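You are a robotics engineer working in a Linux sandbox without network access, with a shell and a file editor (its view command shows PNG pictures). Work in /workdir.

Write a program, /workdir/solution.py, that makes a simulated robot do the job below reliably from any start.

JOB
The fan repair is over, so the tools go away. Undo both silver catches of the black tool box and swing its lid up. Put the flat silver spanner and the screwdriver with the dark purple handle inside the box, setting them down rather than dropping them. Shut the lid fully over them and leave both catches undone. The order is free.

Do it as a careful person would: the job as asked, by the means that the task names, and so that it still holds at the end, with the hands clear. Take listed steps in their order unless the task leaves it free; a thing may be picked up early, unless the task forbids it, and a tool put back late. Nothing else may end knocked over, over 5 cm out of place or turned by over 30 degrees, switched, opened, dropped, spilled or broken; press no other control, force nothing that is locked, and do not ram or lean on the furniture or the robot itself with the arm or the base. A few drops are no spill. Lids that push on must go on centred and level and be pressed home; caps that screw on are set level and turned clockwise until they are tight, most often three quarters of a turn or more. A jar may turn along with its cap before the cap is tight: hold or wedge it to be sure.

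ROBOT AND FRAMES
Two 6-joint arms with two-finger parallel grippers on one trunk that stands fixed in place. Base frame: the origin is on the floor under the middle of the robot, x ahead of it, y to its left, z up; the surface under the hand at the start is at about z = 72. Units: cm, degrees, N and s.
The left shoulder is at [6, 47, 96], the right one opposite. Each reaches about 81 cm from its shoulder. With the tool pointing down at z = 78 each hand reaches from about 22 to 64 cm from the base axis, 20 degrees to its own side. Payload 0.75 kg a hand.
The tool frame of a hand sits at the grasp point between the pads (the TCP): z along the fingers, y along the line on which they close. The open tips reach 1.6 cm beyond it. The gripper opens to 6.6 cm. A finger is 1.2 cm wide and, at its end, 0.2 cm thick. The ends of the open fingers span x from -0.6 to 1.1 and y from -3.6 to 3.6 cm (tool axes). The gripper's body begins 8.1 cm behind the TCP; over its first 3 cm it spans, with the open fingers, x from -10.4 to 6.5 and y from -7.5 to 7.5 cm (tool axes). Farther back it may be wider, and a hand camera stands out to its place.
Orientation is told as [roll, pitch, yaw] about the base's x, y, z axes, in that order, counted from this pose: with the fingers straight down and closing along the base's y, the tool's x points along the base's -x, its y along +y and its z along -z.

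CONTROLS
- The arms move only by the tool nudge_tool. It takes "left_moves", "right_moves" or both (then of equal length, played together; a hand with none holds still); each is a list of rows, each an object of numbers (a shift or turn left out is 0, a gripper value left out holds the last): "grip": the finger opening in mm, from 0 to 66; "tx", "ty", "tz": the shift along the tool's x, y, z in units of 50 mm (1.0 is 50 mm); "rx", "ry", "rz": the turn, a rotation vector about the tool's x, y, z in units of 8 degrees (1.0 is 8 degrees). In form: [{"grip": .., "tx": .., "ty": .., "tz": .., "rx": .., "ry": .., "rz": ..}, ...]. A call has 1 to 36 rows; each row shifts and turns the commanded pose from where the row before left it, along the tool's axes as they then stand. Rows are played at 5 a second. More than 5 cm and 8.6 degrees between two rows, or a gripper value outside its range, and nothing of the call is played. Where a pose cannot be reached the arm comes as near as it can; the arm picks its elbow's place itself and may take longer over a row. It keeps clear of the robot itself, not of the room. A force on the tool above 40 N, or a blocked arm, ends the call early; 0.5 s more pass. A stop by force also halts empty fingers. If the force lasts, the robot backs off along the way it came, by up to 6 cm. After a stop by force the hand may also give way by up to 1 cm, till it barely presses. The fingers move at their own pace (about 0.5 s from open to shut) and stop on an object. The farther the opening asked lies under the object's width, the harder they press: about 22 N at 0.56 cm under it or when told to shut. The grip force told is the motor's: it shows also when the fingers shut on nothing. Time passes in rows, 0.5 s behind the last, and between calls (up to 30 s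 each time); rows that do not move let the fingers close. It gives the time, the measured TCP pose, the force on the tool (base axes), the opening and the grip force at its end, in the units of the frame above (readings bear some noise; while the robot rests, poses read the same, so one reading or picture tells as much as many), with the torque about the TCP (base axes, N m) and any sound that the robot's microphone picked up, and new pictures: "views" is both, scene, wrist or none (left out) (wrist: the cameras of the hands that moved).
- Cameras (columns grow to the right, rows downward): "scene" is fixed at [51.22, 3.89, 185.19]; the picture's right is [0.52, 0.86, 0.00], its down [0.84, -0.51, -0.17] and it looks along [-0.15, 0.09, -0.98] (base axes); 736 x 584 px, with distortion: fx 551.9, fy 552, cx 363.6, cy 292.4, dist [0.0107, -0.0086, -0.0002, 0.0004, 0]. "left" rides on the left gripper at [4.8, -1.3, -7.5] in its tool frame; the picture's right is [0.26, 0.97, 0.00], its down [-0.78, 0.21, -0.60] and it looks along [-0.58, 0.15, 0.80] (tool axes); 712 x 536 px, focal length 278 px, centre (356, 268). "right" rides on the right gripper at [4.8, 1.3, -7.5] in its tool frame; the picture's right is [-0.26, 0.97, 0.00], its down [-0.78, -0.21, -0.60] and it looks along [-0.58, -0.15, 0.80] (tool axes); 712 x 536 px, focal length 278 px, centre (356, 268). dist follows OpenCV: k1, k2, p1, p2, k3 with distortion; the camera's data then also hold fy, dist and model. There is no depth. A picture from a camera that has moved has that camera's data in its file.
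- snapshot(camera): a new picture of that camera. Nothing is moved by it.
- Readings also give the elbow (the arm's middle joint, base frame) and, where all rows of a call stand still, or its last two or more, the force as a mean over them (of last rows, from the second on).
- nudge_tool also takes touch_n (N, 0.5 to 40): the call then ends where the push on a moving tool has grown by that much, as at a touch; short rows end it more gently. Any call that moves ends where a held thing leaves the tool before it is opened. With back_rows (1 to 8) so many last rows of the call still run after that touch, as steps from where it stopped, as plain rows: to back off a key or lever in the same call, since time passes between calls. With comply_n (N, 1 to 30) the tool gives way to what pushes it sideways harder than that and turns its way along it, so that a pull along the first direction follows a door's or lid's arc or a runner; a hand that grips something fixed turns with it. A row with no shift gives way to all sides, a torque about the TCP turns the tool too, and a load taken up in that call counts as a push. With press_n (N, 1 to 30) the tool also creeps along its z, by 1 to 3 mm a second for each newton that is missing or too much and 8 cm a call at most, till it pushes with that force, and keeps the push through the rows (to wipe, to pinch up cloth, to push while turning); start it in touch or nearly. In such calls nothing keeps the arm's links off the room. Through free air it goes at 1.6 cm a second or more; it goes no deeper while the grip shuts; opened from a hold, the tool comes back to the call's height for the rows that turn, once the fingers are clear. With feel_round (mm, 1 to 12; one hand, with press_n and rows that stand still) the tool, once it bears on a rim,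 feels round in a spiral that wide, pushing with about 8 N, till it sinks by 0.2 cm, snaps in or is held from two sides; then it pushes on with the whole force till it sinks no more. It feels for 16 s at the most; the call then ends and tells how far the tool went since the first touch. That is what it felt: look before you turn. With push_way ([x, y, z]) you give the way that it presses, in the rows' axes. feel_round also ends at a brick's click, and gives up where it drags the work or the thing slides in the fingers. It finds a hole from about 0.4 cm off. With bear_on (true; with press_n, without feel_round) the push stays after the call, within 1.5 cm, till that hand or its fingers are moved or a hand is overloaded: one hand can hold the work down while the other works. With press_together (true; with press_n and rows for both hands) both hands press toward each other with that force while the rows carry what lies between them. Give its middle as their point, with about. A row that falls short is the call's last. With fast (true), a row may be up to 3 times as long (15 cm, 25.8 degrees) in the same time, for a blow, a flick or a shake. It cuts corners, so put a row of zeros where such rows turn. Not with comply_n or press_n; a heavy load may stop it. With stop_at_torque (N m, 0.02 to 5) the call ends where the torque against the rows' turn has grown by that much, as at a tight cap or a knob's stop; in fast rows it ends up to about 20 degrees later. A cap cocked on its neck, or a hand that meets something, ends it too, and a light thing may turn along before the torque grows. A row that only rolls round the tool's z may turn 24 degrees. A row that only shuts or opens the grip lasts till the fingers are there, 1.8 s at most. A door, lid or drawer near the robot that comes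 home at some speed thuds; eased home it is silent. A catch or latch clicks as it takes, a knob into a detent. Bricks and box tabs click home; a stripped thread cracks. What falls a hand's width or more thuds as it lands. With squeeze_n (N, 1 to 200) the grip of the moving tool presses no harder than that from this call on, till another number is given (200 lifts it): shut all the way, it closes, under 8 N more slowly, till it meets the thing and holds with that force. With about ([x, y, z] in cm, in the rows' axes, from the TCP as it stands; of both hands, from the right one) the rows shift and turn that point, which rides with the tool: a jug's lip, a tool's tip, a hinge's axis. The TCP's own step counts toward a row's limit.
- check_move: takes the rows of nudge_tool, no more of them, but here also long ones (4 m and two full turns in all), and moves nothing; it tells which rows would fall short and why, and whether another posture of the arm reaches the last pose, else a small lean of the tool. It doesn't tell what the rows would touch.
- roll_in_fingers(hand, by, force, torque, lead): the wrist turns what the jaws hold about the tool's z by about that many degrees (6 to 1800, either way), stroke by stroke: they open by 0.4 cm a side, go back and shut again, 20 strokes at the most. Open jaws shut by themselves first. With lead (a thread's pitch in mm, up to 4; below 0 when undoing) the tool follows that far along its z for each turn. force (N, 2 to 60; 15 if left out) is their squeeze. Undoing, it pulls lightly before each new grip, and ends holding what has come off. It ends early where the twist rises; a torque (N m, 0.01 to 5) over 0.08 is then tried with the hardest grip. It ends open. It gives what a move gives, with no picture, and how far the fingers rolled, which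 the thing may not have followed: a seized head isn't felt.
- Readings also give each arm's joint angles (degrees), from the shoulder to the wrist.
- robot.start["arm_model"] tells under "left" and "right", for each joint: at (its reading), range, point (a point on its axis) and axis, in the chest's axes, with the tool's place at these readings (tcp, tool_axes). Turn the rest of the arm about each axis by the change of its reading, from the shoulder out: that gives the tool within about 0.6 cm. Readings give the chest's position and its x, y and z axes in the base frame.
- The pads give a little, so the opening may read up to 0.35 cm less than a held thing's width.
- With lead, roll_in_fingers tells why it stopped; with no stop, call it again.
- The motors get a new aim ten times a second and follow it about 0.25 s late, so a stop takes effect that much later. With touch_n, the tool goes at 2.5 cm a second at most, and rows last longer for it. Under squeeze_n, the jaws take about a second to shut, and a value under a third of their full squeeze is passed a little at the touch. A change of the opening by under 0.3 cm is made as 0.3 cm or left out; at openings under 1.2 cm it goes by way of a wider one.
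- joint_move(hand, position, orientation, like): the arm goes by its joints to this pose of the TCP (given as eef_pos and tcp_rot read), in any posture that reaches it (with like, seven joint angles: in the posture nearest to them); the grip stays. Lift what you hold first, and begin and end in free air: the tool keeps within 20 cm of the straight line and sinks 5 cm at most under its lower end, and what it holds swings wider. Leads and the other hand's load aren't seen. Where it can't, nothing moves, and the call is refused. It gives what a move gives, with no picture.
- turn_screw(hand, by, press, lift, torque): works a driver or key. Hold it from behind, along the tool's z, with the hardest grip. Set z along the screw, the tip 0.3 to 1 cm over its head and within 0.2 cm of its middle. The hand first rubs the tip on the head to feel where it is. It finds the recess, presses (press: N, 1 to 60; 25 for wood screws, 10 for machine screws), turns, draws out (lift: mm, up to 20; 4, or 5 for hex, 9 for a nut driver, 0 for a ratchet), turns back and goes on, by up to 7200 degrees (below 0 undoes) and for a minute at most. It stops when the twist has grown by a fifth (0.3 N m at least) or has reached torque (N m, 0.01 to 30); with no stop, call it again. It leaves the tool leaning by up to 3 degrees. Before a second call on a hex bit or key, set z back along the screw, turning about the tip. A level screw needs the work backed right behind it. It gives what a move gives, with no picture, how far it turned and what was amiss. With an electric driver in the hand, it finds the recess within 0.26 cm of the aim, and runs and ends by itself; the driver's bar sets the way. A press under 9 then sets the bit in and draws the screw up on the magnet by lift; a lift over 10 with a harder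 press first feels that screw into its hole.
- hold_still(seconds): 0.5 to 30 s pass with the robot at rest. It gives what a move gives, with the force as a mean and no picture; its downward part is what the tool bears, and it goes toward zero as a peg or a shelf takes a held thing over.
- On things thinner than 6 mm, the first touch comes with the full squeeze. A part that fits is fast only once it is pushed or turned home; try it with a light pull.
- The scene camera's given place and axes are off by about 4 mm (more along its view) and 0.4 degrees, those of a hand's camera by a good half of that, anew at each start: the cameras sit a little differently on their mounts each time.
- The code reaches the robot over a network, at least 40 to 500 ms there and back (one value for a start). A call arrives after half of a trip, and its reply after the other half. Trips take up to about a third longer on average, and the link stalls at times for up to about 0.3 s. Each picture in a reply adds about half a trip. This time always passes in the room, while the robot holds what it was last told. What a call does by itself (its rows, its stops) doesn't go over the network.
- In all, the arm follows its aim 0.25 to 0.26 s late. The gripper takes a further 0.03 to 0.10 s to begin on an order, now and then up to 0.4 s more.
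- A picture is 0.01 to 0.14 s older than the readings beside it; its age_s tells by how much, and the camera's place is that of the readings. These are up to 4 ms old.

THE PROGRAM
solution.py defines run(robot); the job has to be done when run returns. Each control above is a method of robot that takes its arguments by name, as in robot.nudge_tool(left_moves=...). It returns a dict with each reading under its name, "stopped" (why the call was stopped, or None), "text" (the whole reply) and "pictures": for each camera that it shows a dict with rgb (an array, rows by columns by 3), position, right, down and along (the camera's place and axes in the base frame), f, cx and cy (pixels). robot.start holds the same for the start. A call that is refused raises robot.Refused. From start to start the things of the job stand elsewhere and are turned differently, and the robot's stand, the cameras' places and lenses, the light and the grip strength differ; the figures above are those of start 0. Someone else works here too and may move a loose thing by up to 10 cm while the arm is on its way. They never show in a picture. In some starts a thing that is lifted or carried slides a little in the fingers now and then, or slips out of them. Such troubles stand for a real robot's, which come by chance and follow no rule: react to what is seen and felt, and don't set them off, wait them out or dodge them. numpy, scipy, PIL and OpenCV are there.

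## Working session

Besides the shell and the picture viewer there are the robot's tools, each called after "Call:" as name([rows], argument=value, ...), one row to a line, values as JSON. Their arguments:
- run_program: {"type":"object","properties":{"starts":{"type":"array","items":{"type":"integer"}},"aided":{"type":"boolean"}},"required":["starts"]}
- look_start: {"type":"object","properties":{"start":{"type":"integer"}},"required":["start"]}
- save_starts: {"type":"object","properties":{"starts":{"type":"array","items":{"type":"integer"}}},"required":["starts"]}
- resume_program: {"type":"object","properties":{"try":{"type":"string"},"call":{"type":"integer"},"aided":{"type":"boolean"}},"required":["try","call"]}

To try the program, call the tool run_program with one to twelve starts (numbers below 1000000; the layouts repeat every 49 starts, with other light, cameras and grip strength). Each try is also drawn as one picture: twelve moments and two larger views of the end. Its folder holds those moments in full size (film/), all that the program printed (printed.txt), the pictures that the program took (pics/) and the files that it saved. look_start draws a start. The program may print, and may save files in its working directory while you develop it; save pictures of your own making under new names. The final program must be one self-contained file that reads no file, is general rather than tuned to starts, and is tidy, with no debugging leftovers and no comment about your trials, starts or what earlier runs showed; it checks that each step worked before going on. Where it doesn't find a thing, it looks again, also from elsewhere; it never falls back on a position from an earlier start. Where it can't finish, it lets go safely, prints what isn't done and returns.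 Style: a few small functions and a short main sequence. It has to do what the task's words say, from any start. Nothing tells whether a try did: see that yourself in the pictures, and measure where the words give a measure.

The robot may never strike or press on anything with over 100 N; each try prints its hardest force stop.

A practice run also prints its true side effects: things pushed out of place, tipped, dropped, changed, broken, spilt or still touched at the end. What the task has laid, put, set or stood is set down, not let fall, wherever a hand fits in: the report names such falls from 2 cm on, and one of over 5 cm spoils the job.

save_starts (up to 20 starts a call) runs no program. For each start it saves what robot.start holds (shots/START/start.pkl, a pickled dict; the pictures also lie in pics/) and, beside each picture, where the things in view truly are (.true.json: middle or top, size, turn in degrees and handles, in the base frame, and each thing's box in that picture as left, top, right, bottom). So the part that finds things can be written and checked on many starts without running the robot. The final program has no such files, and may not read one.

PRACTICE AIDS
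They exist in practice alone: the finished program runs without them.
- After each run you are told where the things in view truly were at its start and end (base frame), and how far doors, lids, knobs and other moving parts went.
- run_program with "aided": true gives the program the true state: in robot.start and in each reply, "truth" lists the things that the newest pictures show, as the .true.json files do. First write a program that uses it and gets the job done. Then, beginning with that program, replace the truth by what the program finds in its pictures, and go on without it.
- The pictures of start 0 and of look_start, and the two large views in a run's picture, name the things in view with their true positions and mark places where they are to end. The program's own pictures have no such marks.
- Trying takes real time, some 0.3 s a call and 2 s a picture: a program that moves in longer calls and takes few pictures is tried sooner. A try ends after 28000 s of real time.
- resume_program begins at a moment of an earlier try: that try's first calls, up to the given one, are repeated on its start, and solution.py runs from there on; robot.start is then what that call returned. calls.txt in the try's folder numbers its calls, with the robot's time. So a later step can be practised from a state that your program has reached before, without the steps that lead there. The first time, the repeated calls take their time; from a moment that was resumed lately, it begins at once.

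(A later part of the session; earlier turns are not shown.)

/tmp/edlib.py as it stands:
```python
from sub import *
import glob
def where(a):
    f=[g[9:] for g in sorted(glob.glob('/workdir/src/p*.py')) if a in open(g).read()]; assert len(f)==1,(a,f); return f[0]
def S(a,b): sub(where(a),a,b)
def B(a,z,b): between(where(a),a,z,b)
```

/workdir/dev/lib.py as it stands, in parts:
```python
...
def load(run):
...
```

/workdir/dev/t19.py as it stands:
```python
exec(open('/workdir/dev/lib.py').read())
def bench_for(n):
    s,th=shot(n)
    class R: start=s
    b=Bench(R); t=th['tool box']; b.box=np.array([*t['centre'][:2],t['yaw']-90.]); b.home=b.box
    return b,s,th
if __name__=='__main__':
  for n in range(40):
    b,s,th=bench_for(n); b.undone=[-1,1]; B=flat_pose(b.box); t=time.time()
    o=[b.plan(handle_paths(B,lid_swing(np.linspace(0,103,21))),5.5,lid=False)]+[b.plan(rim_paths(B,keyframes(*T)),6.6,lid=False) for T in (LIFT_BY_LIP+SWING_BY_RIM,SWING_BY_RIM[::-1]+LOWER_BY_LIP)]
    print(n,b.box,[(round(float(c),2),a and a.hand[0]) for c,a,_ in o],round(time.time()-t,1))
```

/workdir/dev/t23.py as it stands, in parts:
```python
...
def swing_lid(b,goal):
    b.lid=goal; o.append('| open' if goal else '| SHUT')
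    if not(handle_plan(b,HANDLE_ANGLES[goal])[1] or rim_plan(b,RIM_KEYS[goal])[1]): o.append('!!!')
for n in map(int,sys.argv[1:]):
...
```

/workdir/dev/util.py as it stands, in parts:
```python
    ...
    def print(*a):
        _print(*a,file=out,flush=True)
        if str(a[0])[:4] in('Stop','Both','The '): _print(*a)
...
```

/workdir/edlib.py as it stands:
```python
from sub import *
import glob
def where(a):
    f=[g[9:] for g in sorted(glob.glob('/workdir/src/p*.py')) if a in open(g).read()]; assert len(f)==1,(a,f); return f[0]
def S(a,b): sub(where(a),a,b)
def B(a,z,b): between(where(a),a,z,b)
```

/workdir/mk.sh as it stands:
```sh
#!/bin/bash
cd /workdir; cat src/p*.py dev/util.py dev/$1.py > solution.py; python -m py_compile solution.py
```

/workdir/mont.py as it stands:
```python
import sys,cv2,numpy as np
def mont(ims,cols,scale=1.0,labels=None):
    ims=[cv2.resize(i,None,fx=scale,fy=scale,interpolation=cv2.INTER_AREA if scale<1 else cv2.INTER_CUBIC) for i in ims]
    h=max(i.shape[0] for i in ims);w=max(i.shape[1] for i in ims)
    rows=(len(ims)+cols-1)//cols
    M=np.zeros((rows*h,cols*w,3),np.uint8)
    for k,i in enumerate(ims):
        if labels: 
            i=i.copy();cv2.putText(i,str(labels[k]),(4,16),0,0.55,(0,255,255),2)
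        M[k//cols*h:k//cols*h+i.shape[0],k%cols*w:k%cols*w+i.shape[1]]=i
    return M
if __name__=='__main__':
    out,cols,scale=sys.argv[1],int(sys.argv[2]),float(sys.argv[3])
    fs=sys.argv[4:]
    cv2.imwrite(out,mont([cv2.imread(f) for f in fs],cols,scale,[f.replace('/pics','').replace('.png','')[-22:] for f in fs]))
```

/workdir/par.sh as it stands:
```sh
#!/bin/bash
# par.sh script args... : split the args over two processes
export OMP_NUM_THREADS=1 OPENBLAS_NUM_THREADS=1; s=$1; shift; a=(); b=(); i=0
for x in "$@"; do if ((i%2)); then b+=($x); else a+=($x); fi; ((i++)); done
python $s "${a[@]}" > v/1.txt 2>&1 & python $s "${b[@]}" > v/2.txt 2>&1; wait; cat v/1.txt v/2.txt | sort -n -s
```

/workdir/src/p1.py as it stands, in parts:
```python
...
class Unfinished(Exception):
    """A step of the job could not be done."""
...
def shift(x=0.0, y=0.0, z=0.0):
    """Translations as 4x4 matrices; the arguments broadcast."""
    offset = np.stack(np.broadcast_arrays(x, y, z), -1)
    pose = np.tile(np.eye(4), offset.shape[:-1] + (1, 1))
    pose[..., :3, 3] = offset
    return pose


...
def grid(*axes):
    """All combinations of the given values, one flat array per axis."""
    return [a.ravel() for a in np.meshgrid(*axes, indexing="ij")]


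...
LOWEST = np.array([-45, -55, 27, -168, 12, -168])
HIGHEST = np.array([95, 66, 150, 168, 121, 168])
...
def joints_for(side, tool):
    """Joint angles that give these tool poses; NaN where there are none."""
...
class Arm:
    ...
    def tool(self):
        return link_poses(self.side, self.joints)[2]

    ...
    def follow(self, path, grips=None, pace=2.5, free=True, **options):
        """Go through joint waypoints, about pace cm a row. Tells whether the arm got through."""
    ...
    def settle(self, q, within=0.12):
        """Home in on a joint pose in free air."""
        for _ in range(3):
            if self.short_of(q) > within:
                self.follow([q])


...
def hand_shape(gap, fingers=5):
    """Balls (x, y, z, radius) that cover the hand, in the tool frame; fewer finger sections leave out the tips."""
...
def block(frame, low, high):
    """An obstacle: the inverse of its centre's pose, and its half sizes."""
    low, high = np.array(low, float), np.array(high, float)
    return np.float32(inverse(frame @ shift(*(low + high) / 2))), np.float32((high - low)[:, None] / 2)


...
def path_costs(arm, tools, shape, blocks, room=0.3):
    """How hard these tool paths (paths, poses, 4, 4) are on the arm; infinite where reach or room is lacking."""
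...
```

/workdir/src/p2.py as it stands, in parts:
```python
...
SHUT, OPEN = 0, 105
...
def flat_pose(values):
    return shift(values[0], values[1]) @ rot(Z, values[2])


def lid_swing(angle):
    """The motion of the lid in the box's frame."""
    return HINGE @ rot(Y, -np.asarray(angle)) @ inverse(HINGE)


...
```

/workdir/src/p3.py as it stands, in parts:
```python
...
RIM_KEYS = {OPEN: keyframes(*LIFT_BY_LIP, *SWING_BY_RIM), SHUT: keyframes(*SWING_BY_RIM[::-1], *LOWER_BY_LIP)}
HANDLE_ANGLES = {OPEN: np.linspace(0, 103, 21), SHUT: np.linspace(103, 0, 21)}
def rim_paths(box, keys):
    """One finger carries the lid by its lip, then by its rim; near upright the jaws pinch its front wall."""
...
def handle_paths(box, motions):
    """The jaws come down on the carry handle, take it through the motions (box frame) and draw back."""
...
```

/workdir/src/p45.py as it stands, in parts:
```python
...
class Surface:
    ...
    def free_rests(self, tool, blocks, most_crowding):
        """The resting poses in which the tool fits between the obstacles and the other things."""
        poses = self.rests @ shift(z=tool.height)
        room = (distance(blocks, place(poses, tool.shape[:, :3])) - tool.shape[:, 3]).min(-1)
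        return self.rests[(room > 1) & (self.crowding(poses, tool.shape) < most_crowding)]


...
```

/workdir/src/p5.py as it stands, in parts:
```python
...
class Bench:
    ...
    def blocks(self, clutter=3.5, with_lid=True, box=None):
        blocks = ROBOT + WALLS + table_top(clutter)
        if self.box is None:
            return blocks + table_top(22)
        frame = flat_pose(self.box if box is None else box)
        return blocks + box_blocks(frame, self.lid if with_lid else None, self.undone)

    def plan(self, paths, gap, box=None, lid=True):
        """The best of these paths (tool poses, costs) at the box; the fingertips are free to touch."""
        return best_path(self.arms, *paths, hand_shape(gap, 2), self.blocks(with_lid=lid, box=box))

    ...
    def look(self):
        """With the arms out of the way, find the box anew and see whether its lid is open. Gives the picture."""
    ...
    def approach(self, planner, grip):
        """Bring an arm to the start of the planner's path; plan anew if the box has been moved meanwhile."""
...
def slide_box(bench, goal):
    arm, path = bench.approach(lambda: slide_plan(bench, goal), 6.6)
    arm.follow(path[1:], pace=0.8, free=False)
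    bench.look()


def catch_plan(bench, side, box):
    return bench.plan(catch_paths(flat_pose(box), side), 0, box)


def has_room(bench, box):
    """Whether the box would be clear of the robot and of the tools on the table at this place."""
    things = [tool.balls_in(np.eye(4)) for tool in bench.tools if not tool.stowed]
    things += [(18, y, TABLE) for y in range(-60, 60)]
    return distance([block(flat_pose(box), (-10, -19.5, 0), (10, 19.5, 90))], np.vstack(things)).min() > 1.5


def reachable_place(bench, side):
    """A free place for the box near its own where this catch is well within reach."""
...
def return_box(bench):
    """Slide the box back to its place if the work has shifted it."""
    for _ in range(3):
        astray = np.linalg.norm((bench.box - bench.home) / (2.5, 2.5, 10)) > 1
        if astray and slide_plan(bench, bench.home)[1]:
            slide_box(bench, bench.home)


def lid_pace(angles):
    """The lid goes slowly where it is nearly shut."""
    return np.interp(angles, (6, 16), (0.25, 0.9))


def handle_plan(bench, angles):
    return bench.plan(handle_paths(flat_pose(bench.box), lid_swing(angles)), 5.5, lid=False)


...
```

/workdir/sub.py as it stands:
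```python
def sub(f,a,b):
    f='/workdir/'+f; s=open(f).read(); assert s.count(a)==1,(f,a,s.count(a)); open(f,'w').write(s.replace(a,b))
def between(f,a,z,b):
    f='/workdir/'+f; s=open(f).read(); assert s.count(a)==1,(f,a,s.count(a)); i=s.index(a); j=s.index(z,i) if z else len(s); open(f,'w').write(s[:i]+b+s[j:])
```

```bash
cd /workdir; cat dev/lib.py | head -30; cat > dev/t50.py <<'E'
exec(open('/workdir/dev/t19.py').read().split("if __name__")[0])
def desc(b,box):
    b.box=np.array(box,float); o=[]
    B=flat_pose(b.box)
    for name,paths,gap in (('H',handle_paths(B,lid_swing(HANDLE_ANGLES[OPEN])),5.5),('R',rim_paths(B,RIM_KEYS[OPEN]),6.6)):
        for arm in b.arms:
            c=paths[1]+path_costs(arm,paths[0],hand_shape(gap,2),b.blocks(with_lid=False))
            if np.isfinite(c).any():
                q=joints_for(arm.side,paths[0]); e=np.where(np.isfinite(c),q[:,1:-1,2].min(1),-1)
                o.append(f'{name}{arm.hand[0]} n{np.isfinite(c).sum()} c{c.min():.1f} e{e[c.argmin()]:.0f} emax{e.max():.0f}(c{c[e.argmax()]:.1f})')
    return ' | '.join(o)
for n in map(int,sys.argv[1:]):
    b,s,th=bench_for(n); b.undone=[-1,1]; h=b.box.copy()
    print(n,h,desc(b,h),flush=True)
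    if n in (6,12,16,24,26,29):
        for d in ((0,0,9),(0,0,-9),(-3,0,0),(0,3,0),(0,-3,0),(3,0,0)):
            print(n,'   ',d,desc(b,h+d),flush=True)
E
time ./par.sh dev/t50.py $(seq 0 39)
```

```text
import sys,time,json,glob,os
sys.path.insert(0,'/workdir')
exec(''.join(open(f).read() for f in sorted(glob.glob('/workdir/src/p*.py')))+open('/workdir/dev/util.py').read())
from mont import mont
def load(run):
    b,log=pickle.load(open(run+'/log.pkl','rb'))
    class R: start={'left_joint angles':[0]*7,'right_joint angles':[0]*7}
    arms={h:Arm(R,h) for h in('left','right')}; V=[]
    for l in log:
        a=arms.get(l['h'])
        if l.get('close'): continue
        if a: a.reply={a.hand+'_joint angles':np.insert(l['q'],2,0)}
        V.append(View(l['pic'],a))
    return b,list(arms.values()),V
def shot(n):
    s=pickle.load(open(f'/workdir/shots/{n}/start.pkl','rb')); th={t['name']:t for t in json.load(open(f'/workdir/shots/{n}/pics/000_scene.true.json'))['things']}
    return s,th
def dots(v,P,col,im=None,r=12):
    im=(255*(v.rgb[...,::-1]/255)**.7).astype(np.uint8) if im is None else im
    for p in P:
        if abs(p).max()<2000: cv2.circle(im,tuple(np.round(p*16).astype(int).tolist()),r,col,-1,cv2.LINE_AA,4)
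    return im
def tri(P,i,a,j,b):
    a=turned(P[i],a); b=turned(P[j],b); d=P[j,:3,3]-P[i,:3,3]
    n=np.cross(a,b); t=(np.cross(d,b)*n).sum(1)/(n*n).sum(1); return P[i,:3,3]+a*t[:,None],np.linalg.norm(n,axis=1)
def pic(f):
    d=json.load(open(f[:-4]+'.json')); d['rgb']=cv2.imread(f)[...,::-1].copy(); return d
def st(f): return pickle.load(open(f,'rb'))[0]
def sview(f,s):
    v=View(pic(f)); v.pose=s['scene_pose']; return v
0 [  45.9  -10.  -180. ] Rl n2 c4.2 e40 emax60(c4.7) | Rr n24 c2.9 e60 emax81(c5.8)
1 [  45.9   -6.2 -186. ] Rl n4 c4.2 e39 emax51(c5.1) | Rr n21 c2.6 e45 emax98(c6.6)
2 [  45.9   -5.  -180. ] Rl n4 c3.6 e50 emax73(c4.7) | Rr n18 c3.3 e40 emax83(c4.9)
3 [  45.6   -7.4 -182. ] Rl n3 c3.8 e39 emax67(c4.7) | Rr n21 c3.2 e52 emax97(c6.9)
4 [  50.9   -5.  -180. ] Rl n4 c2.8 e40 emax40(c4.6) | Rr n20 c1.3 e48 emax69(c2.5)
5 [  50.5   -9.1 -176. ] Rl n3 c3.1 e51 emax51(c4.8) | Rr n36 c1.4 e61 emax75(c3.9)
6 [46.7 -7.8  4. ] Hl n2 c3.9 e49 emax49(c3.9) | Hr n6 c3.8 e37 emax61(c5.3)
6     (0, 0, 9) Hl n9 c3.0 e41 emax60(c3.5) | Hr n2 c4.9 e44 emax44(c4.9)
6     (0, 0, -9) Hr n8 c3.5 e58 emax77(c5.1)
6     (-3, 0, 0) Hl n4 c3.6 e45 emax60(c4.1)
6     (0, 3, 0) Hl n5 c3.5 e44 emax59(c4.4) | Hr n4 c3.4 e40 emax53(c4.5)
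6     (0, -3, 0) Hl n1 c3.4 e35 emax35(c3.4) | Hr n3 c4.2 e49 emax59(c4.9)
6     (3, 0, 0) Hl n1 c4.1 e33 emax33(c4.1) | Hr n1 c3.9 e48 emax48(c3.9)
7 [  45.6  -16.8 -177. ] Rl n1 c5.0 e37 emax37(c5.0) | Rr n16 c2.5 e78 emax91(c7.3)
8 [  52.1   -2.8 -171. ] Rl n12 c2.3 e51 emax68(c4.4) | Rr n10 c3.3 e52 emax52(c3.9)
9 [  50.9   -5.  -180. ] Rl n4 c2.8 e40 emax40(c4.6) | Rr n20 c1.3 e48 emax69(c2.5)
10 [  51.2  -13.4 -183. ] Rr n42 c0.6 e51 emax84(c3.2)
11 [  50.9   -5.  -180. ] Rl n4 c2.8 e40 emax40(c4.6) | Rr n20 c1.3 e48 emax69(c2.5)
12 [45.6 -5.2  6. ] Hl n6 c3.2 e50 emax64(c3.9) | Hr n3 c4.0 e47 emax56(c5.2)
12     (0, 0, 9) Hl n10 c3.2 e37 emax72(c3.9)
12     (0, 0, -9) Hl n1 c3.5 e36 emax36(c3.5) | Hr n4 c3.8 e53 emax65(c3.8)
12     (-3, 0, 0) Hl n2 c3.9 e44 emax44(c3.9)
12     (0, 3, 0) Hl n7 c3.3 e44 emax71(c4.3) | Hr n3 c3.9 e49 emax49(c3.9)
12     (0, -3, 0) Hl n5 c3.1 e36 emax55(c3.6) | Hr n1 c5.2 e42 emax42(c5.2)
12     (3, 0, 0) Hl n4 c3.3 e34 emax53(c4.1) | Hr n1 c3.9 e43 emax43(c3.9)
13 [  50.9   -5.  -180. ] Rl n4 c2.8 e40 emax40(c4.6) | Rr n20 c1.3 e48 emax69(c2.5)
14 [  47.4   -4.6 -181. ] Rl n12 c2.2 e45 emax69(c5.0) | Rr n48 c1.4 e54 emax79(c2.3)
15 [  48.1  -10.3 -181. ] Rl n3 c3.3 e50 emax50(c5.1) | Rr n48 c0.5 e53 emax87(c2.9)
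16 [47.5 -2.  11. ] Hl n9 c2.8 e40 emax71(c3.7)
16     (0, 0, 9) Hl n16 c2.7 e48 emax78(c3.6) | Hr n3 c3.3 e55 emax55(c3.3)
16     (0, 0, -9) Hl n3 c3.3 e48 emax48(c3.3) | Hr n4 c3.4 e43 emax56(c4.1)
16     (-3, 0, 0) Hl n5 c3.6 e53 emax68(c3.7) | Hr n2 c4.3 e33 emax46(c5.1)
16     (0, 3, 0) Hl n13 c3.1 e52 emax77(c4.2)
16     (0, -3, 0) Hl n8 c2.8 e48 emax63(c3.3) | Hr n1 c4.5 e41 emax41(c4.5)
16     (3, 0, 0) Hl n7 c2.7 e46 emax61(c3.9) | Hr n1 c4.7 e61 emax61(c4.7)
17 [  55.9   -5.  -180. ] Rr n5 c2.4 e50 emax50(c2.8)
18 [  50.9   -5.  -180. ] Rl n4 c2.8 e40 emax40(c4.6) | Rr n20 c1.3 e48 emax69(c2.5)
19 [  50.9    0.  -180. ] Rl n15 c2.1 e58 emax58(c5.3) | Rr n15 c2.1 e58 emax58(c2.1)
20 [ 42.6 -26.5 -54. ] Hr n24 c2.0 e85 emax110(c4.6) | Rr n101 c1.2 e90 emax105(c5.0)
21 [  55.9    0.  -180. ] Rl n4 c3.8 e32 emax32(c4.5) | Rr n4 c3.8 e32 emax32(c4.1)
22 [  51.3   -6.1 -180. ] Rl n8 c3.6 e53 emax53(c5.3) | Rr n20 c1.3 e50 emax70(c2.7)
23 [  53.8  -11.7 -174. ] Rr n29 c2.2 e54 emax66(c7.2)
24 [44.7 -4.5  0. ] Hl n6 c4.0 e49 emax49(c4.1) | Hr n2 c4.0 e52 emax52(c4.0)
24     (0, 0, 9) Hl n6 c3.4 e40 emax71(c4.1) | Hr n1 c5.6 e55 emax55(c5.6)
24     (0, 0, -9) Hl n1 c4.3 e34 emax34(c4.3) | Hr n5 c3.8 e70 emax80(c4.1)
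24     (-3, 0, 0) Hl n2 c4.2 e45 emax45(c4.2)
24     (0, 3, 0) Hl n5 c3.7 e45 emax59(c4.1) | Hr n3 c3.9 e56 emax56(c3.9)
24     (0, -3, 0) Hl n3 c3.7 e35 emax41(c4.7) | Hr n1 c4.2 e61 emax61(c4.2)
24     (3, 0, 0) Hl n1 c3.7 e32 emax32(c3.7) | Hr n7 c3.2 e38 emax63(c4.3)
25 [  56.1   -7.6 -181. ] Rr n15 c2.6 e57 emax57(c2.9)
26 [ 48.6 -19.1  -4. ] Hr n14 c3.0 e55 emax73(c5.1)
26     (0, 0, 9) Hr n5 c4.6 e54 emax55(c4.6)
26     (0, 0, -9) Hr n19 c2.6 e57 emax92(c6.2)
26     (-3, 0, 0) Hr n1 c4.3 e60 emax60(c4.3)
26     (0, 3, 0) Hr n16 c3.2 e46 emax75(c5.7)
26     (0, -3, 0) Hr n15 c3.1 e53 emax71(c4.9)
26     (3, 0, 0) Hr n7 c2.9 e53 emax62(c3.7)
27 [  47.1   -9.5 -183. ] Rl n8 c4.0 e54 emax54(c5.1) | Rr n70 c1.1 e54 emax89(c2.9)
28 [  50.9    0.  -180. ] Rl n15 c2.1 e58 emax58(c5.3) | Rr n15 c2.1 e58 emax58(c2.1)
29 [46.9  4.3 -9. ] Hl n1 c4.6 e45 emax45(c4.6) | Hr n7 c2.9 e51 emax65(c3.7)
29     (0, 0, 9) Hl n7 c3.3 e42 emax66(c4.6) | Hr n1 c3.3 e39 emax39(c3.3)
29     (0, 0, -9) Hl n1 c4.8 e61 emax61(c4.8) | Hr n13 c2.9 e38 emax73(c3.6)
29     (-3, 0, 0) Hl n1 c4.8 e49 emax49(c4.8) | Hr n5 c3.6 e45 emax62(c3.8)
29     (0, 3, 0) Hl n2 c4.4 e44 emax44(c4.4) | Hr n5 c2.9 e38 emax57(c3.3)
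29     (0, -3, 0) Hr n11 c3.0 e45 emax72(c4.1)
29     (3, 0, 0) Hr n4 c3.0 e36 emax55(c3.8)
30 [  55.9    0.  -180. ] Rl n4 c3.8 e32 emax32(c4.5) | Rr n4 c3.8 e32 emax32(c4.1)
31 [  48.    -1.9 -191. ] Rl n10 c2.7 e53 emax53(c4.1) | Rr n40 c1.1 e43 emax90(c5.1)
32 [  48.8    1.8 -168. ] Rl n40 c1.1 e48 emax89(c6.3) | Rr n5 c2.9 e48 emax48(c3.9)
33 [  51.9  -11.3 -173. ] Rl n2 c3.7 e40 emax40(c4.6) | Rr n29 c1.3 e41 emax71(c7.5)
34 [  45.9   -2.  -183. ] Rl n8 c3.9 e39 emax66(c4.7) | Rr n9 c2.7 e51 emax90(c7.5)
35 [  51.9  -14.4 -181. ] Rr n42 c0.6 e52 emax82(c4.0)
36 [  55.9    0.  -180. ] Rl n4 c3.8 e32 emax32(c4.5) | Rr n4 c3.8 e32 emax32(c4.1)
37 [  50.9   -5.  -180. ] Rl n4 c2.8 e40 emax40(c4.6) | Rr n20 c1.3 e48 emax69(c2.5)
38 [  46.5   -1.  -182. ] Rl n25 c3.1 e42 emax68(c4.7) | Rr n24 c2.8 e44 emax85(c5.7)
39 [  55.9    0.  -180. ] Rl n4 c3.8 e32 emax32(c4.5) | Rr n4 c3.8 e32 emax32(c4.1)
real	0m2.315s
user	0m3.120s
sys	0m0.280s
```

```bash
cd /workdir; sed -n '/== open the lid/,/set_down/p' runs/045_start60/trace.txt | cut -c1-200; echo; sed -n '/== open the lid/,/set_down/p' runs/045_start58/trace.txt | cut -c1-200; grep -n "find spa" runs/045_start53/trace.txt; grep -n "find scr" runs/045_start57/trace.txt
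```

```text
== open the lid [ 50.47  -6.34 181.14]
 find spa None [ 25.   19.3 267. ] 1.09
 next spa l [  0 180] -6 -> [30. -2. 72.] 80 0 6s
 find spa l [25.  20.3 87. ] 1.37
   come_down l 342.0 err [0.1 0.  0.4] gap 3.26 ner [29.3, 14.5, 72.4] -87.0 t1 ver [42.5, 23.9, 73.3] -139.0 t30  
   take_up l 343.4 err [ 0. -0.  0.] gap 3.26 ner [29.3, 14.5, 72.4] -87.0 t1 ver [42.5, 23.9, 73.3] -139.0 t30  
   take_up l 344.9 err [-0.1  0.1 -0. ] gap 0.0 ner [29.3, 14.5, 72.4] -87.0 t1 ver [42.5, 23.9, 73.3] -139.0 t30  
 find spa None [29.2 14.3 90. ] 1.23
 next spa l [ 10 180] 0 -> [30. -6. 72.] 100 0 6s
 find spa l [ 29.2  14.  270. ] 1.57
   come_down l 375.8 err [ 0.1 -0.3  0.5] gap 3.33 ner [29.3, 14.5, 72.4] -87.0 t1 ver [42.5, 23.9, 73.3] -139.0 t30  
   take_up l 377.2 err [ 0.1 -0.3  0. ] gap 3.26 ner [29.3, 14.5, 72.4] -87.0 t1 ver [42.5, 23.9, 73.3] -139.0 t30  
   take_up l 380.1 err [ 0. -0.  0.] gap 1.28 ner [29.4, 14.6, 72.4] -89.0 t1 ver [42.5, 23.9, 73.3] -139.0 t30  
   come_down l 397.2 err [-0.1 -0.2  0.2] gap 1.28 ner [30.2, -6.6, 72.4] 101.0 t1 ver [42.5, 23.9, 73.3] -139.0 t30  
   set_down l 399.4 err [ 0.  -0.3  0.1] gap 3.26 ner [30.2, -6.6, 72.4] 101.0 t1 ver [42.5, 23.9, 73.3] -139.0 t30  

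== open the lid [ 51.34  -5.53 181.79]
 find spa None [ 37.8  29.9 309. ] 1.04
 next spa l [0 0] 0 -> [30. -2. 72.] -100 0 5s
 find spa l [ 37.5  29.9 309. ] 1.19
TEXT ['left_force: [-0.2, -0.7, 3.6]', 'left_grip_force: 0.4', 'stopped in row 8 (left hand): the force on the tool passed its limit at 40 N (the readings are from after the stop); the commanded pose 
   come_down l 299.0 err [ 0.9 -0.7  1.9] gap 3.28 ner [37.3, 29.7, 72.4] 128.0 t1 ver [32.8, 18.6, 73.3] -122.0 t30  NOT OK stopped in row 8 (left hand): the force on the tool passed its limit at 40 
 find spa None [ 37.8  29.9 309. ] 1.07
 next spa l [  0 180] 0 -> [30. -2. 72.] 80 0 6s
 find spa l [ 37.5  29.9 309. ] 1.64
   come_down l 326.7 err [ 0.3 -0.2  0.6] gap 3.26 ner [42.5, 34.4, 72.4] 132.0 t1 ver [32.8, 18.6, 73.3] -122.0 t30  
   take_up l 327.9 err [ 0.  -0.2  0. ] gap 3.26 ner [42.5, 34.4, 72.4] 132.0 t1 ver [32.8, 18.6, 73.3] -123.0 t30  
   take_up l 329.1 err [ 0.  -0.2  0. ] gap 0.0 ner [42.5, 34.4, 72.4] 132.0 t1 ver [32.7, 18.7, 73.3] -124.0 t30  
 find spa None [ 43.1  34.5 309. ] 0.91
 next spa l [  0 180] 0 -> [30. -2. 72.] 80 0 6s
 find spa l [ 42.8  34.5 312. ] 1.65
   come_down l 356.1 err [-0.1 -0.1  0.7] gap 3.17 ner [42.5, 34.4, 72.4] 132.0 t1 ver [32.7, 18.7, 73.3] -124.0 t30  
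   take_up l 357.3 err [ 0.  -0.   0.1] gap 3.2 ner [42.5, 34.4, 72.4] 132.0 t1 ver [32.7, 18.7, 73.3] -124.0 t30  
   take_up l 358.7 err [0.1 0.2 0.1] gap 1.24 ner [42.5, 34.5, 72.4] 132.0 t1 ver [32.7, 18.7, 73.3] -124.0 t30  
   come_down l 377.4 err [ 0.1 -0.2  0.4] gap 1.24 ner [29.8, -2.7, 72.4] -100.0 t1 ver [32.7, 18.7, 73.3] -124.0 t30  
   set_down l 379.4 err [ 0.3 -0.3  0.1] gap 3.28 ner [29.9, -2.9, 72.4] -100.0 t1 ver [32.7, 18.7, 73.3] -124.0 t30  
4: find spa None [ 37.9  20.9 174. ] 0.87
8: find spa None [ 37.9  20.9 174. ] 0.87
19: find spa None [ 37.9  20.9 174. ] 0.88
31: find spa None [ 39.9  20.6 174. ] 1.06
33: find spa l [ 40.2  20.9 354. ] 1.25
39: find spa l [ 30.3 -10.  279. ] 1.27
40: find spa None [ 30.4  -8.6 279. ] 0.8
42: find spa r [ 30.2  -8.7 282. ] 1.12
48: find spa r [ 55.5  -6.3 258. ] 0.56
5: find scr None [ 30.9  17.2 102. ] 0.45
10: find scr None [ 30.9  17.2 102. ] 0.45
22: find scr None [ 30.9  17.2 102. ] 0.45
40: find scr None [ 30.9  17.2 102. ] 0.4
41: find scr l [ 30.6  17.1 102. ] 1.35
43: find scr r [30.9 17.2 99. ] 0.8
49: find scr r [ 54.2   3.4 135. ] 1.38
```

```bash
cd /workdir; cat > /tmp/ed.py <<'E'
from edlib import *
B('''def reachable_place(bench, side):''','''def return_box(bench):''','''def reachable_place(bench, works):
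    """A free place for the box near its own at which a step works."""
    moves = np.transpose(grid(np.arange(0, -13, -2), np.arange(-8, 9, 2), np.arange(-30, 31, 5)))
    for move in sorted(moves, key=lambda step: abs(step) @ (4, 6, 1)):
        goal = bench.home + move + (-0.7, 0, 4 * np.sign(move[2]))
        if has_room(bench, goal) and works(bench.home + move):
            return goal
    raise Unfinished("there is no place for the box that is well within reach")


def undo_catch(bench, side):
    for _ in range(6):
        if not catch_plan(bench, side, bench.box)[1]:
            slide_box(bench, reachable_place(bench, lambda box: catch_plan(bench, side, box)[1]))
            continue
        arm, path = bench.approach(lambda: catch_plan(bench, side, bench.box), 0)
        arm.follow(path[:2], pace=1)
        arm.settle(path[1])
        arm.heard = ""
        if not arm.follow(path[2:], pace=0.6, free=False):
            arm.follow(path[-3:], pace=1, free=False)
        bench.undone += [side] * ("click" in arm.heard)
        bench.look()
        if side in bench.undone:
            return
    raise Unfinished("a catch did not come undone")


''')
B('''def handle_plan(bench, angles):''',None,'''def handle_plan(bench, goal, box):
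    """A stretched arm is avoided here: it gives no way to the hinge, and its friction reads as a large force."""
    tools, cost = handle_paths(flat_pose(box), lid_swing(HANDLE_ANGLES[goal]))
    elbows = np.array([joints_for(arm.side, tools[:, 1:-1])[..., 2].min(1) for arm in bench.arms])
    return bench.plan((tools, cost + np.fmax(6.5 - elbows / 10, 0) ** 2), 5.5, box, lid=False)


def rim_plan(bench, goal, box):
    return bench.plan(rim_paths(flat_pose(box), RIM_KEYS[goal]), 6.6, box, lid=False)


def lid_in_reach(bench, box):
    return handle_plan(bench, OPEN, box)[1] or rim_plan(bench, OPEN, box)[1]


def swing_by_handle(bench, goal):
    arm, path = bench.approach(lambda: handle_plan(bench, goal, bench.box), 5.5)
    arm.follow(path[1:2], pace=1)
    arm.settle(path[1], 0.2)
    arm.follow(path[1:2], 0, free=False)
    swung = 1.4 < arm.gap < 3.2 and arm.follow(path[1:-1], pace=lid_pace(HANDLE_ANGLES[goal]), free=False)
    arm.jams += [arm.tool] * (not swung)
    arm.follow([arm.joints], 5.5, free=False)
    arm.follow(joints_for(arm.side, arm.tool[None] @ shift(z=-4)), pace=1)


def swing_by_rim(bench, goal):
    angles, *_, gaps = RIM_KEYS[goal]
    arm, path = bench.approach(lambda: rim_plan(bench, goal, bench.box), gaps[0])
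    if not arm.follow(path[1:], gaps[1:], lid_pace(angles[1:]), free=False):
        arm.jams.append(arm.tool)


def swing_lid(bench, goal):
    """Open or shut the lid: by the carry handle if an arm can follow it all the way, else by the rim."""
    bench.look()
    for _ in range(5):
        if bench.lid == SHUT != goal and not lid_in_reach(bench, bench.box):
            slide_box(bench, reachable_place(bench, lambda box: lid_in_reach(bench, box)))
        elif bench.lid != goal:
            (swing_by_handle if handle_plan(bench, goal, bench.box)[1] else swing_by_rim)(bench, goal)
            bench.lid = goal
            bench.look()
    if bench.lid != goal:
        raise Unfinished("the lid did not follow")


''')
S('''    arm.follow(joints_for(arm.side, arm.tool[None] @ shift(z=-4)), pace=1)
''','''    arm.follow([min(path[0], path[-1], key=arm.short_of)], pace=1)
''')
S('''        opens = handle_plan(trial, HANDLE_ANGLES[OPEN])[1] or rim_plan(trial, RIM_KEYS[OPEN])[1]
''','')
S('''        if opens and slides and next_carry''','''        if slides and lid_in_reach(bench, trial.box) and next_carry''')
S('''    def balls_in(self, frame):
''','''    @property
    def finger_room(self):
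        """The space that the open fingers need, as an obstacle."""
        reach = self.opening / 2 + 1
        return block(self.rest @ shift(self.balance), (-2, -reach, 0), (2, reach, 5))

    def balls_in(self, frame):
''')
S('''    rests = table.free_rests(tool, now, 0.3)
''','''    rests = table.free_rests(tool, now + [other.finger_room for other in others], 0.3)
''')
E
PYTHONPATH=/workdir python /tmp/ed.py; tail -32 src/p5.py; sed -i 's/handle_plan(b,HANDLE_ANGLES\[goal\])\[1\] or rim_plan(b,RIM_KEYS\[goal\])\[1\]/handle_plan(b,goal,b.box)[1] or rim_plan(b,goal,b.box)[1]/' dev/t23.py; cat > dev/t51.py <<'E'
exec(open('/workdir/dev/t19.py').read().split("if __name__")[0])
for n in map(int,sys.argv[1:]):
    b,s,th=bench_for(n); b.undone=[-1,1]; h=b.box.copy(); o=[]
    for d in ((0,0,0),(0,0,9),(0,0,-9),(-3,0,0),(0,3,0),(0,-3,0),(3,0,0)):
        c,a,q=handle_plan(b,OPEN,h+d); o.append(a and f'{a.hand[0]} c{c:.1f} e{q[1:-1,2].min():.0f} m{np.minimum(q-LOWEST,HIGHEST-q).min():.0f}')
    print(n,*o,sep=' | ')
E
python dev/t51.py 6 12 16 20 24 26 29
```

```text
def swing_by_handle(bench, goal):
    arm, path = bench.approach(lambda: handle_plan(bench, goal, bench.box), 5.5)
    arm.follow(path[1:2], pace=1)
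    arm.settle(path[1], 0.2)
    arm.follow(path[1:2], 0, free=False)
    swung = 1.4 < arm.gap < 3.2 and arm.follow(path[1:-1], pace=lid_pace(HANDLE_ANGLES[goal]), free=False)
    arm.jams += [arm.tool] * (not swung)
    arm.follow([arm.joints], 5.5, free=False)
    arm.follow([min(path[0], path[-1], key=arm.short_of)], pace=1)


def swing_by_rim(bench, goal):
    angles, *_, gaps = RIM_KEYS[goal]
    arm, path = bench.approach(lambda: rim_plan(bench, goal, bench.box), gaps[0])
    if not arm.follow(path[1:], gaps[1:], lid_pace(angles[1:]), free=False):
        arm.jams.append(arm.tool)


def swing_lid(bench, goal):
    """Open or shut the lid: by the carry handle if an arm can follow it all the way, else by the rim."""
    bench.look()
    for _ in range(5):
        if bench.lid == SHUT != goal and not lid_in_reach(bench, bench.box):
            slide_box(bench, reachable_place(bench, lambda box: lid_in_reach(bench, box)))
        elif bench.lid != goal:
            (swing_by_handle if handle_plan(bench, goal, bench.box)[1] else swing_by_rim)(bench, goal)
            bench.lid = goal
            bench.look()
    if bench.lid != goal:
        raise Unfinished("the lid did not follow")


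6 | r c5.5 e61 m2 | l c3.8 e60 m3 | r c3.7 e69 m2 | l c4.3 e60 m1 | l c4.7 e59 m2 | r c5.3 e59 m1 | r c6.8 e48 m6
12 | l c3.9 e64 m3 | l c3.8 e58 m2 | r c3.8 e65 m1 | l c8.5 e44 m1 | l c3.8 e60 m4 | l c4.6 e55 m3 | l c5.5 e53 m3
16 | l c3.5 e58 m5 | l c2.9 e65 m4 | r c5.0 e56 m4 | l c3.7 e68 m1 | l c3.4 e66 m5 | l c3.4 e63 m4 | l c4.0 e61 m5
20 | r c2.0 e85 m11 | r c2.5 e91 m8 | r c2.6 e78 m9 | r c2.9 e87 m8 | r c2.1 e76 m11 | r c1.9 e94 m12 | r c1.7 e83 m15
24 | r c5.6 e52 m0 | l c4.0 e58 m2 | r c3.8 e70 m2 | l c8.1 e45 m0 | l c4.5 e59 m0 | r c4.3 e61 m0 | r c4.4 e63 m3
26 | r c4.0 e57 m3 | r c5.6 e55 m2 | r c3.0 e68 m3 | r c4.6 e60 m0 | r c3.8 e59 m1 | r c3.7 e62 m2 | r c3.7 e62 m3
29 | r c3.7 e65 m4 | l c4.2 e56 m4 | r c3.4 e59 m4 | r c3.9 e62 m1 | r c4.0 e57 m4 | r c3.5 e61 m5 | r c4.8 e55 m5
```

```bash
cd /workdir; cat > /tmp/ed.py <<'E'
from edlib import *
S('''        if bench.lid == SHUT != goal and not''','''        if (bench.lid, goal) == (SHUT, OPEN) and not''')
E
PYTHONPATH=/workdir python /tmp/ed.py; python - <<'E'
import pickle
s=pickle.load(open('/workdir/shots/0/start.pkl','rb'))
m=s['arm_model']['right']
print([j['range'] for j in (m['joints'] if isinstance(m,dict) and 'joints' in m else m)])
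E
time timeout 570 ./par.sh dev/t23.py 0 2 3 9 11 12 13 14 18 24 26 27 32 33 37 38 | cut -c1-250
```

```text
0 71s | S sc r 40,10>0 28,12,-120 | open | O sp l -30,0>-20 BOX 0,-2,150 | O sc l 10,10>0 30,18,40 | O sc r -20,15>10 BOX -2,6,90
2 65s | SLIDE | S sc r 10,25>0 28,-4,100 | open | O sp l 0,0>30 BOX 0,-2,30 | O sc r 10,0>10 BOX -2,6,90
3 44s | S sc l 0,10>0 36,28,60 | open | O sp l -20,0>-20 BOX -0,-2,150 | O sc l -20,0>30 BOX -2,4,75
9 29s | S sc r 20,15>0 30,-16,-60 | open | O sp l -20,0>-20 BOX 0,-2,165 | O sc r 10,-5>10 BOX -2,6,90
11 43s | S sc l 10,5>0 42,24,-140 | open | O sp l 0,-9>0 28,4,60 | O sp r -10,0>10 BOX 0,0,165 | O sc l 0,0>0 30,8,60 | O sc r -10,5>-20 BOX 1,-2,-45
12 37s | S sc l 10,-10>0 46,26,-160 | open | O sp l -10,-3>0 BOX 0,9,-90 | O sc l -10,0>-30 BOX 0,-2,-30
13 28s | open | O sp l 10,0>0 30,22,-120 | O sp l 20,0>20 BOX 0,-2,-15 | O sc l -30,5>20 BOX -2,3,90
14 37s | S sc l 0,35>0 48,34,100 | open | O sp l 20,0>10 BOX 0,-1,-30 | O sc l -20,0>30 BOX -2,6,75
18 54s | S sc l 0,0>0 48,32,100 | open | O sp l -10,0>0 42,30,-100 | O sp l -20,0>-20 BOX 0,-2,165 | O sc l -10,0>0 32,12,40 | O sc r -10,0>-20 BOX 1,-2,-45
24 39s | S sc l -10,-25>0 44,34,100 | open | O sp l 10,0>0 BOX 0,9,105 | O sc l -10,0>-30 BOX 0,-2,-30
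26 97s | S sc r 30,5>0 30,8,-100 | open | O sc r 20,15>10 BOX 3,-1,-60 | O sp l 30,0>0 32,8,180 | O sp r 30,0>-20 BOX -5,2,-90
27 60s | S sc l 0,-5>0 46,34,100 | open | O sp l -10,0>0 28,-8,-100 | O sp r 10,0>10 BOX 0,-2,165 | O sc l 0,0>10 30,8,-100 | O sc r 20,15>10 BOX -2,4,75
32 25s | open | O sp l -10,0>20 BOX -3,2,60 | O sc l -20,20>10 BOX -2,6,90
33 39s | S sc r 0,30>10 34,-22,-80 | open | O sp l -20,0>10 36,12,-140 | O sp r 30,0>0 BOX -3,-1,60 | O sc r 0,5>20 BOX -2,5,75
37 25s | open | O sp l 20,0>20 BOX 0,-2,-15 | O sc r 10,15>10 BOX -2,6,90
38 26s | open | O sp l 10,-3>-20 BOX -3,2,-105 | O sc r 10,5>10 BOX -2,6,90Traceback (most recent call last):
  File "<stdin>", line 4, in <module>
TypeError: string indices must be integers, not 'str'

real	6m27.792s
user	11m40.671s
sys	0m12.738s
```

```bash
cd /workdir; python - <<'E'
import pickle
s=pickle.load(open('/workdir/shots/0/start.pkl','rb'))
print(s['arm_model']['right'])
E
./mk.sh e20
```

```text
{'at': [59.54, 8.66, 0.0, 60.07, 0.0, 111.95, 59.41], 'range': [[-175.0, 175.0], [-104.0, 70.0], [0.0, 0.0], [2.0, 178.0], [-175.0, 175.0], [-105.0, 126.0], [-175.0, 175.0]], 'point': [[6.0, -47.0, -4.8], [6.0, -47.0, 0.0], [6.0, -47.0, 0.0], [11.28, -38.03, 28.76], [20.72, -21.97, 36.02], [25.45, -13.93, 39.64], [25.39, -14.04, 29.17]], 'axis': [[0.0, 0.0, 1.0], [-0.862, 0.507, 0.0], [0.0, 0.0, 0.0], [-0.862, 0.507, 0.0], [0.4724, 0.8032, 0.3628], [-0.8619, 0.507, -0.0001], [-0.006, -0.0103, -0.9999]], 'slides': [False, False, False, False, False, False, False], 'tcp': [25.34, -14.14, 19.67], 'tool_axes': [[-1.0, -0.0013, 0.0052], [-0.0014, 0.9999, -0.0103], [-0.0052, -0.0103, -0.9999]]}
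```

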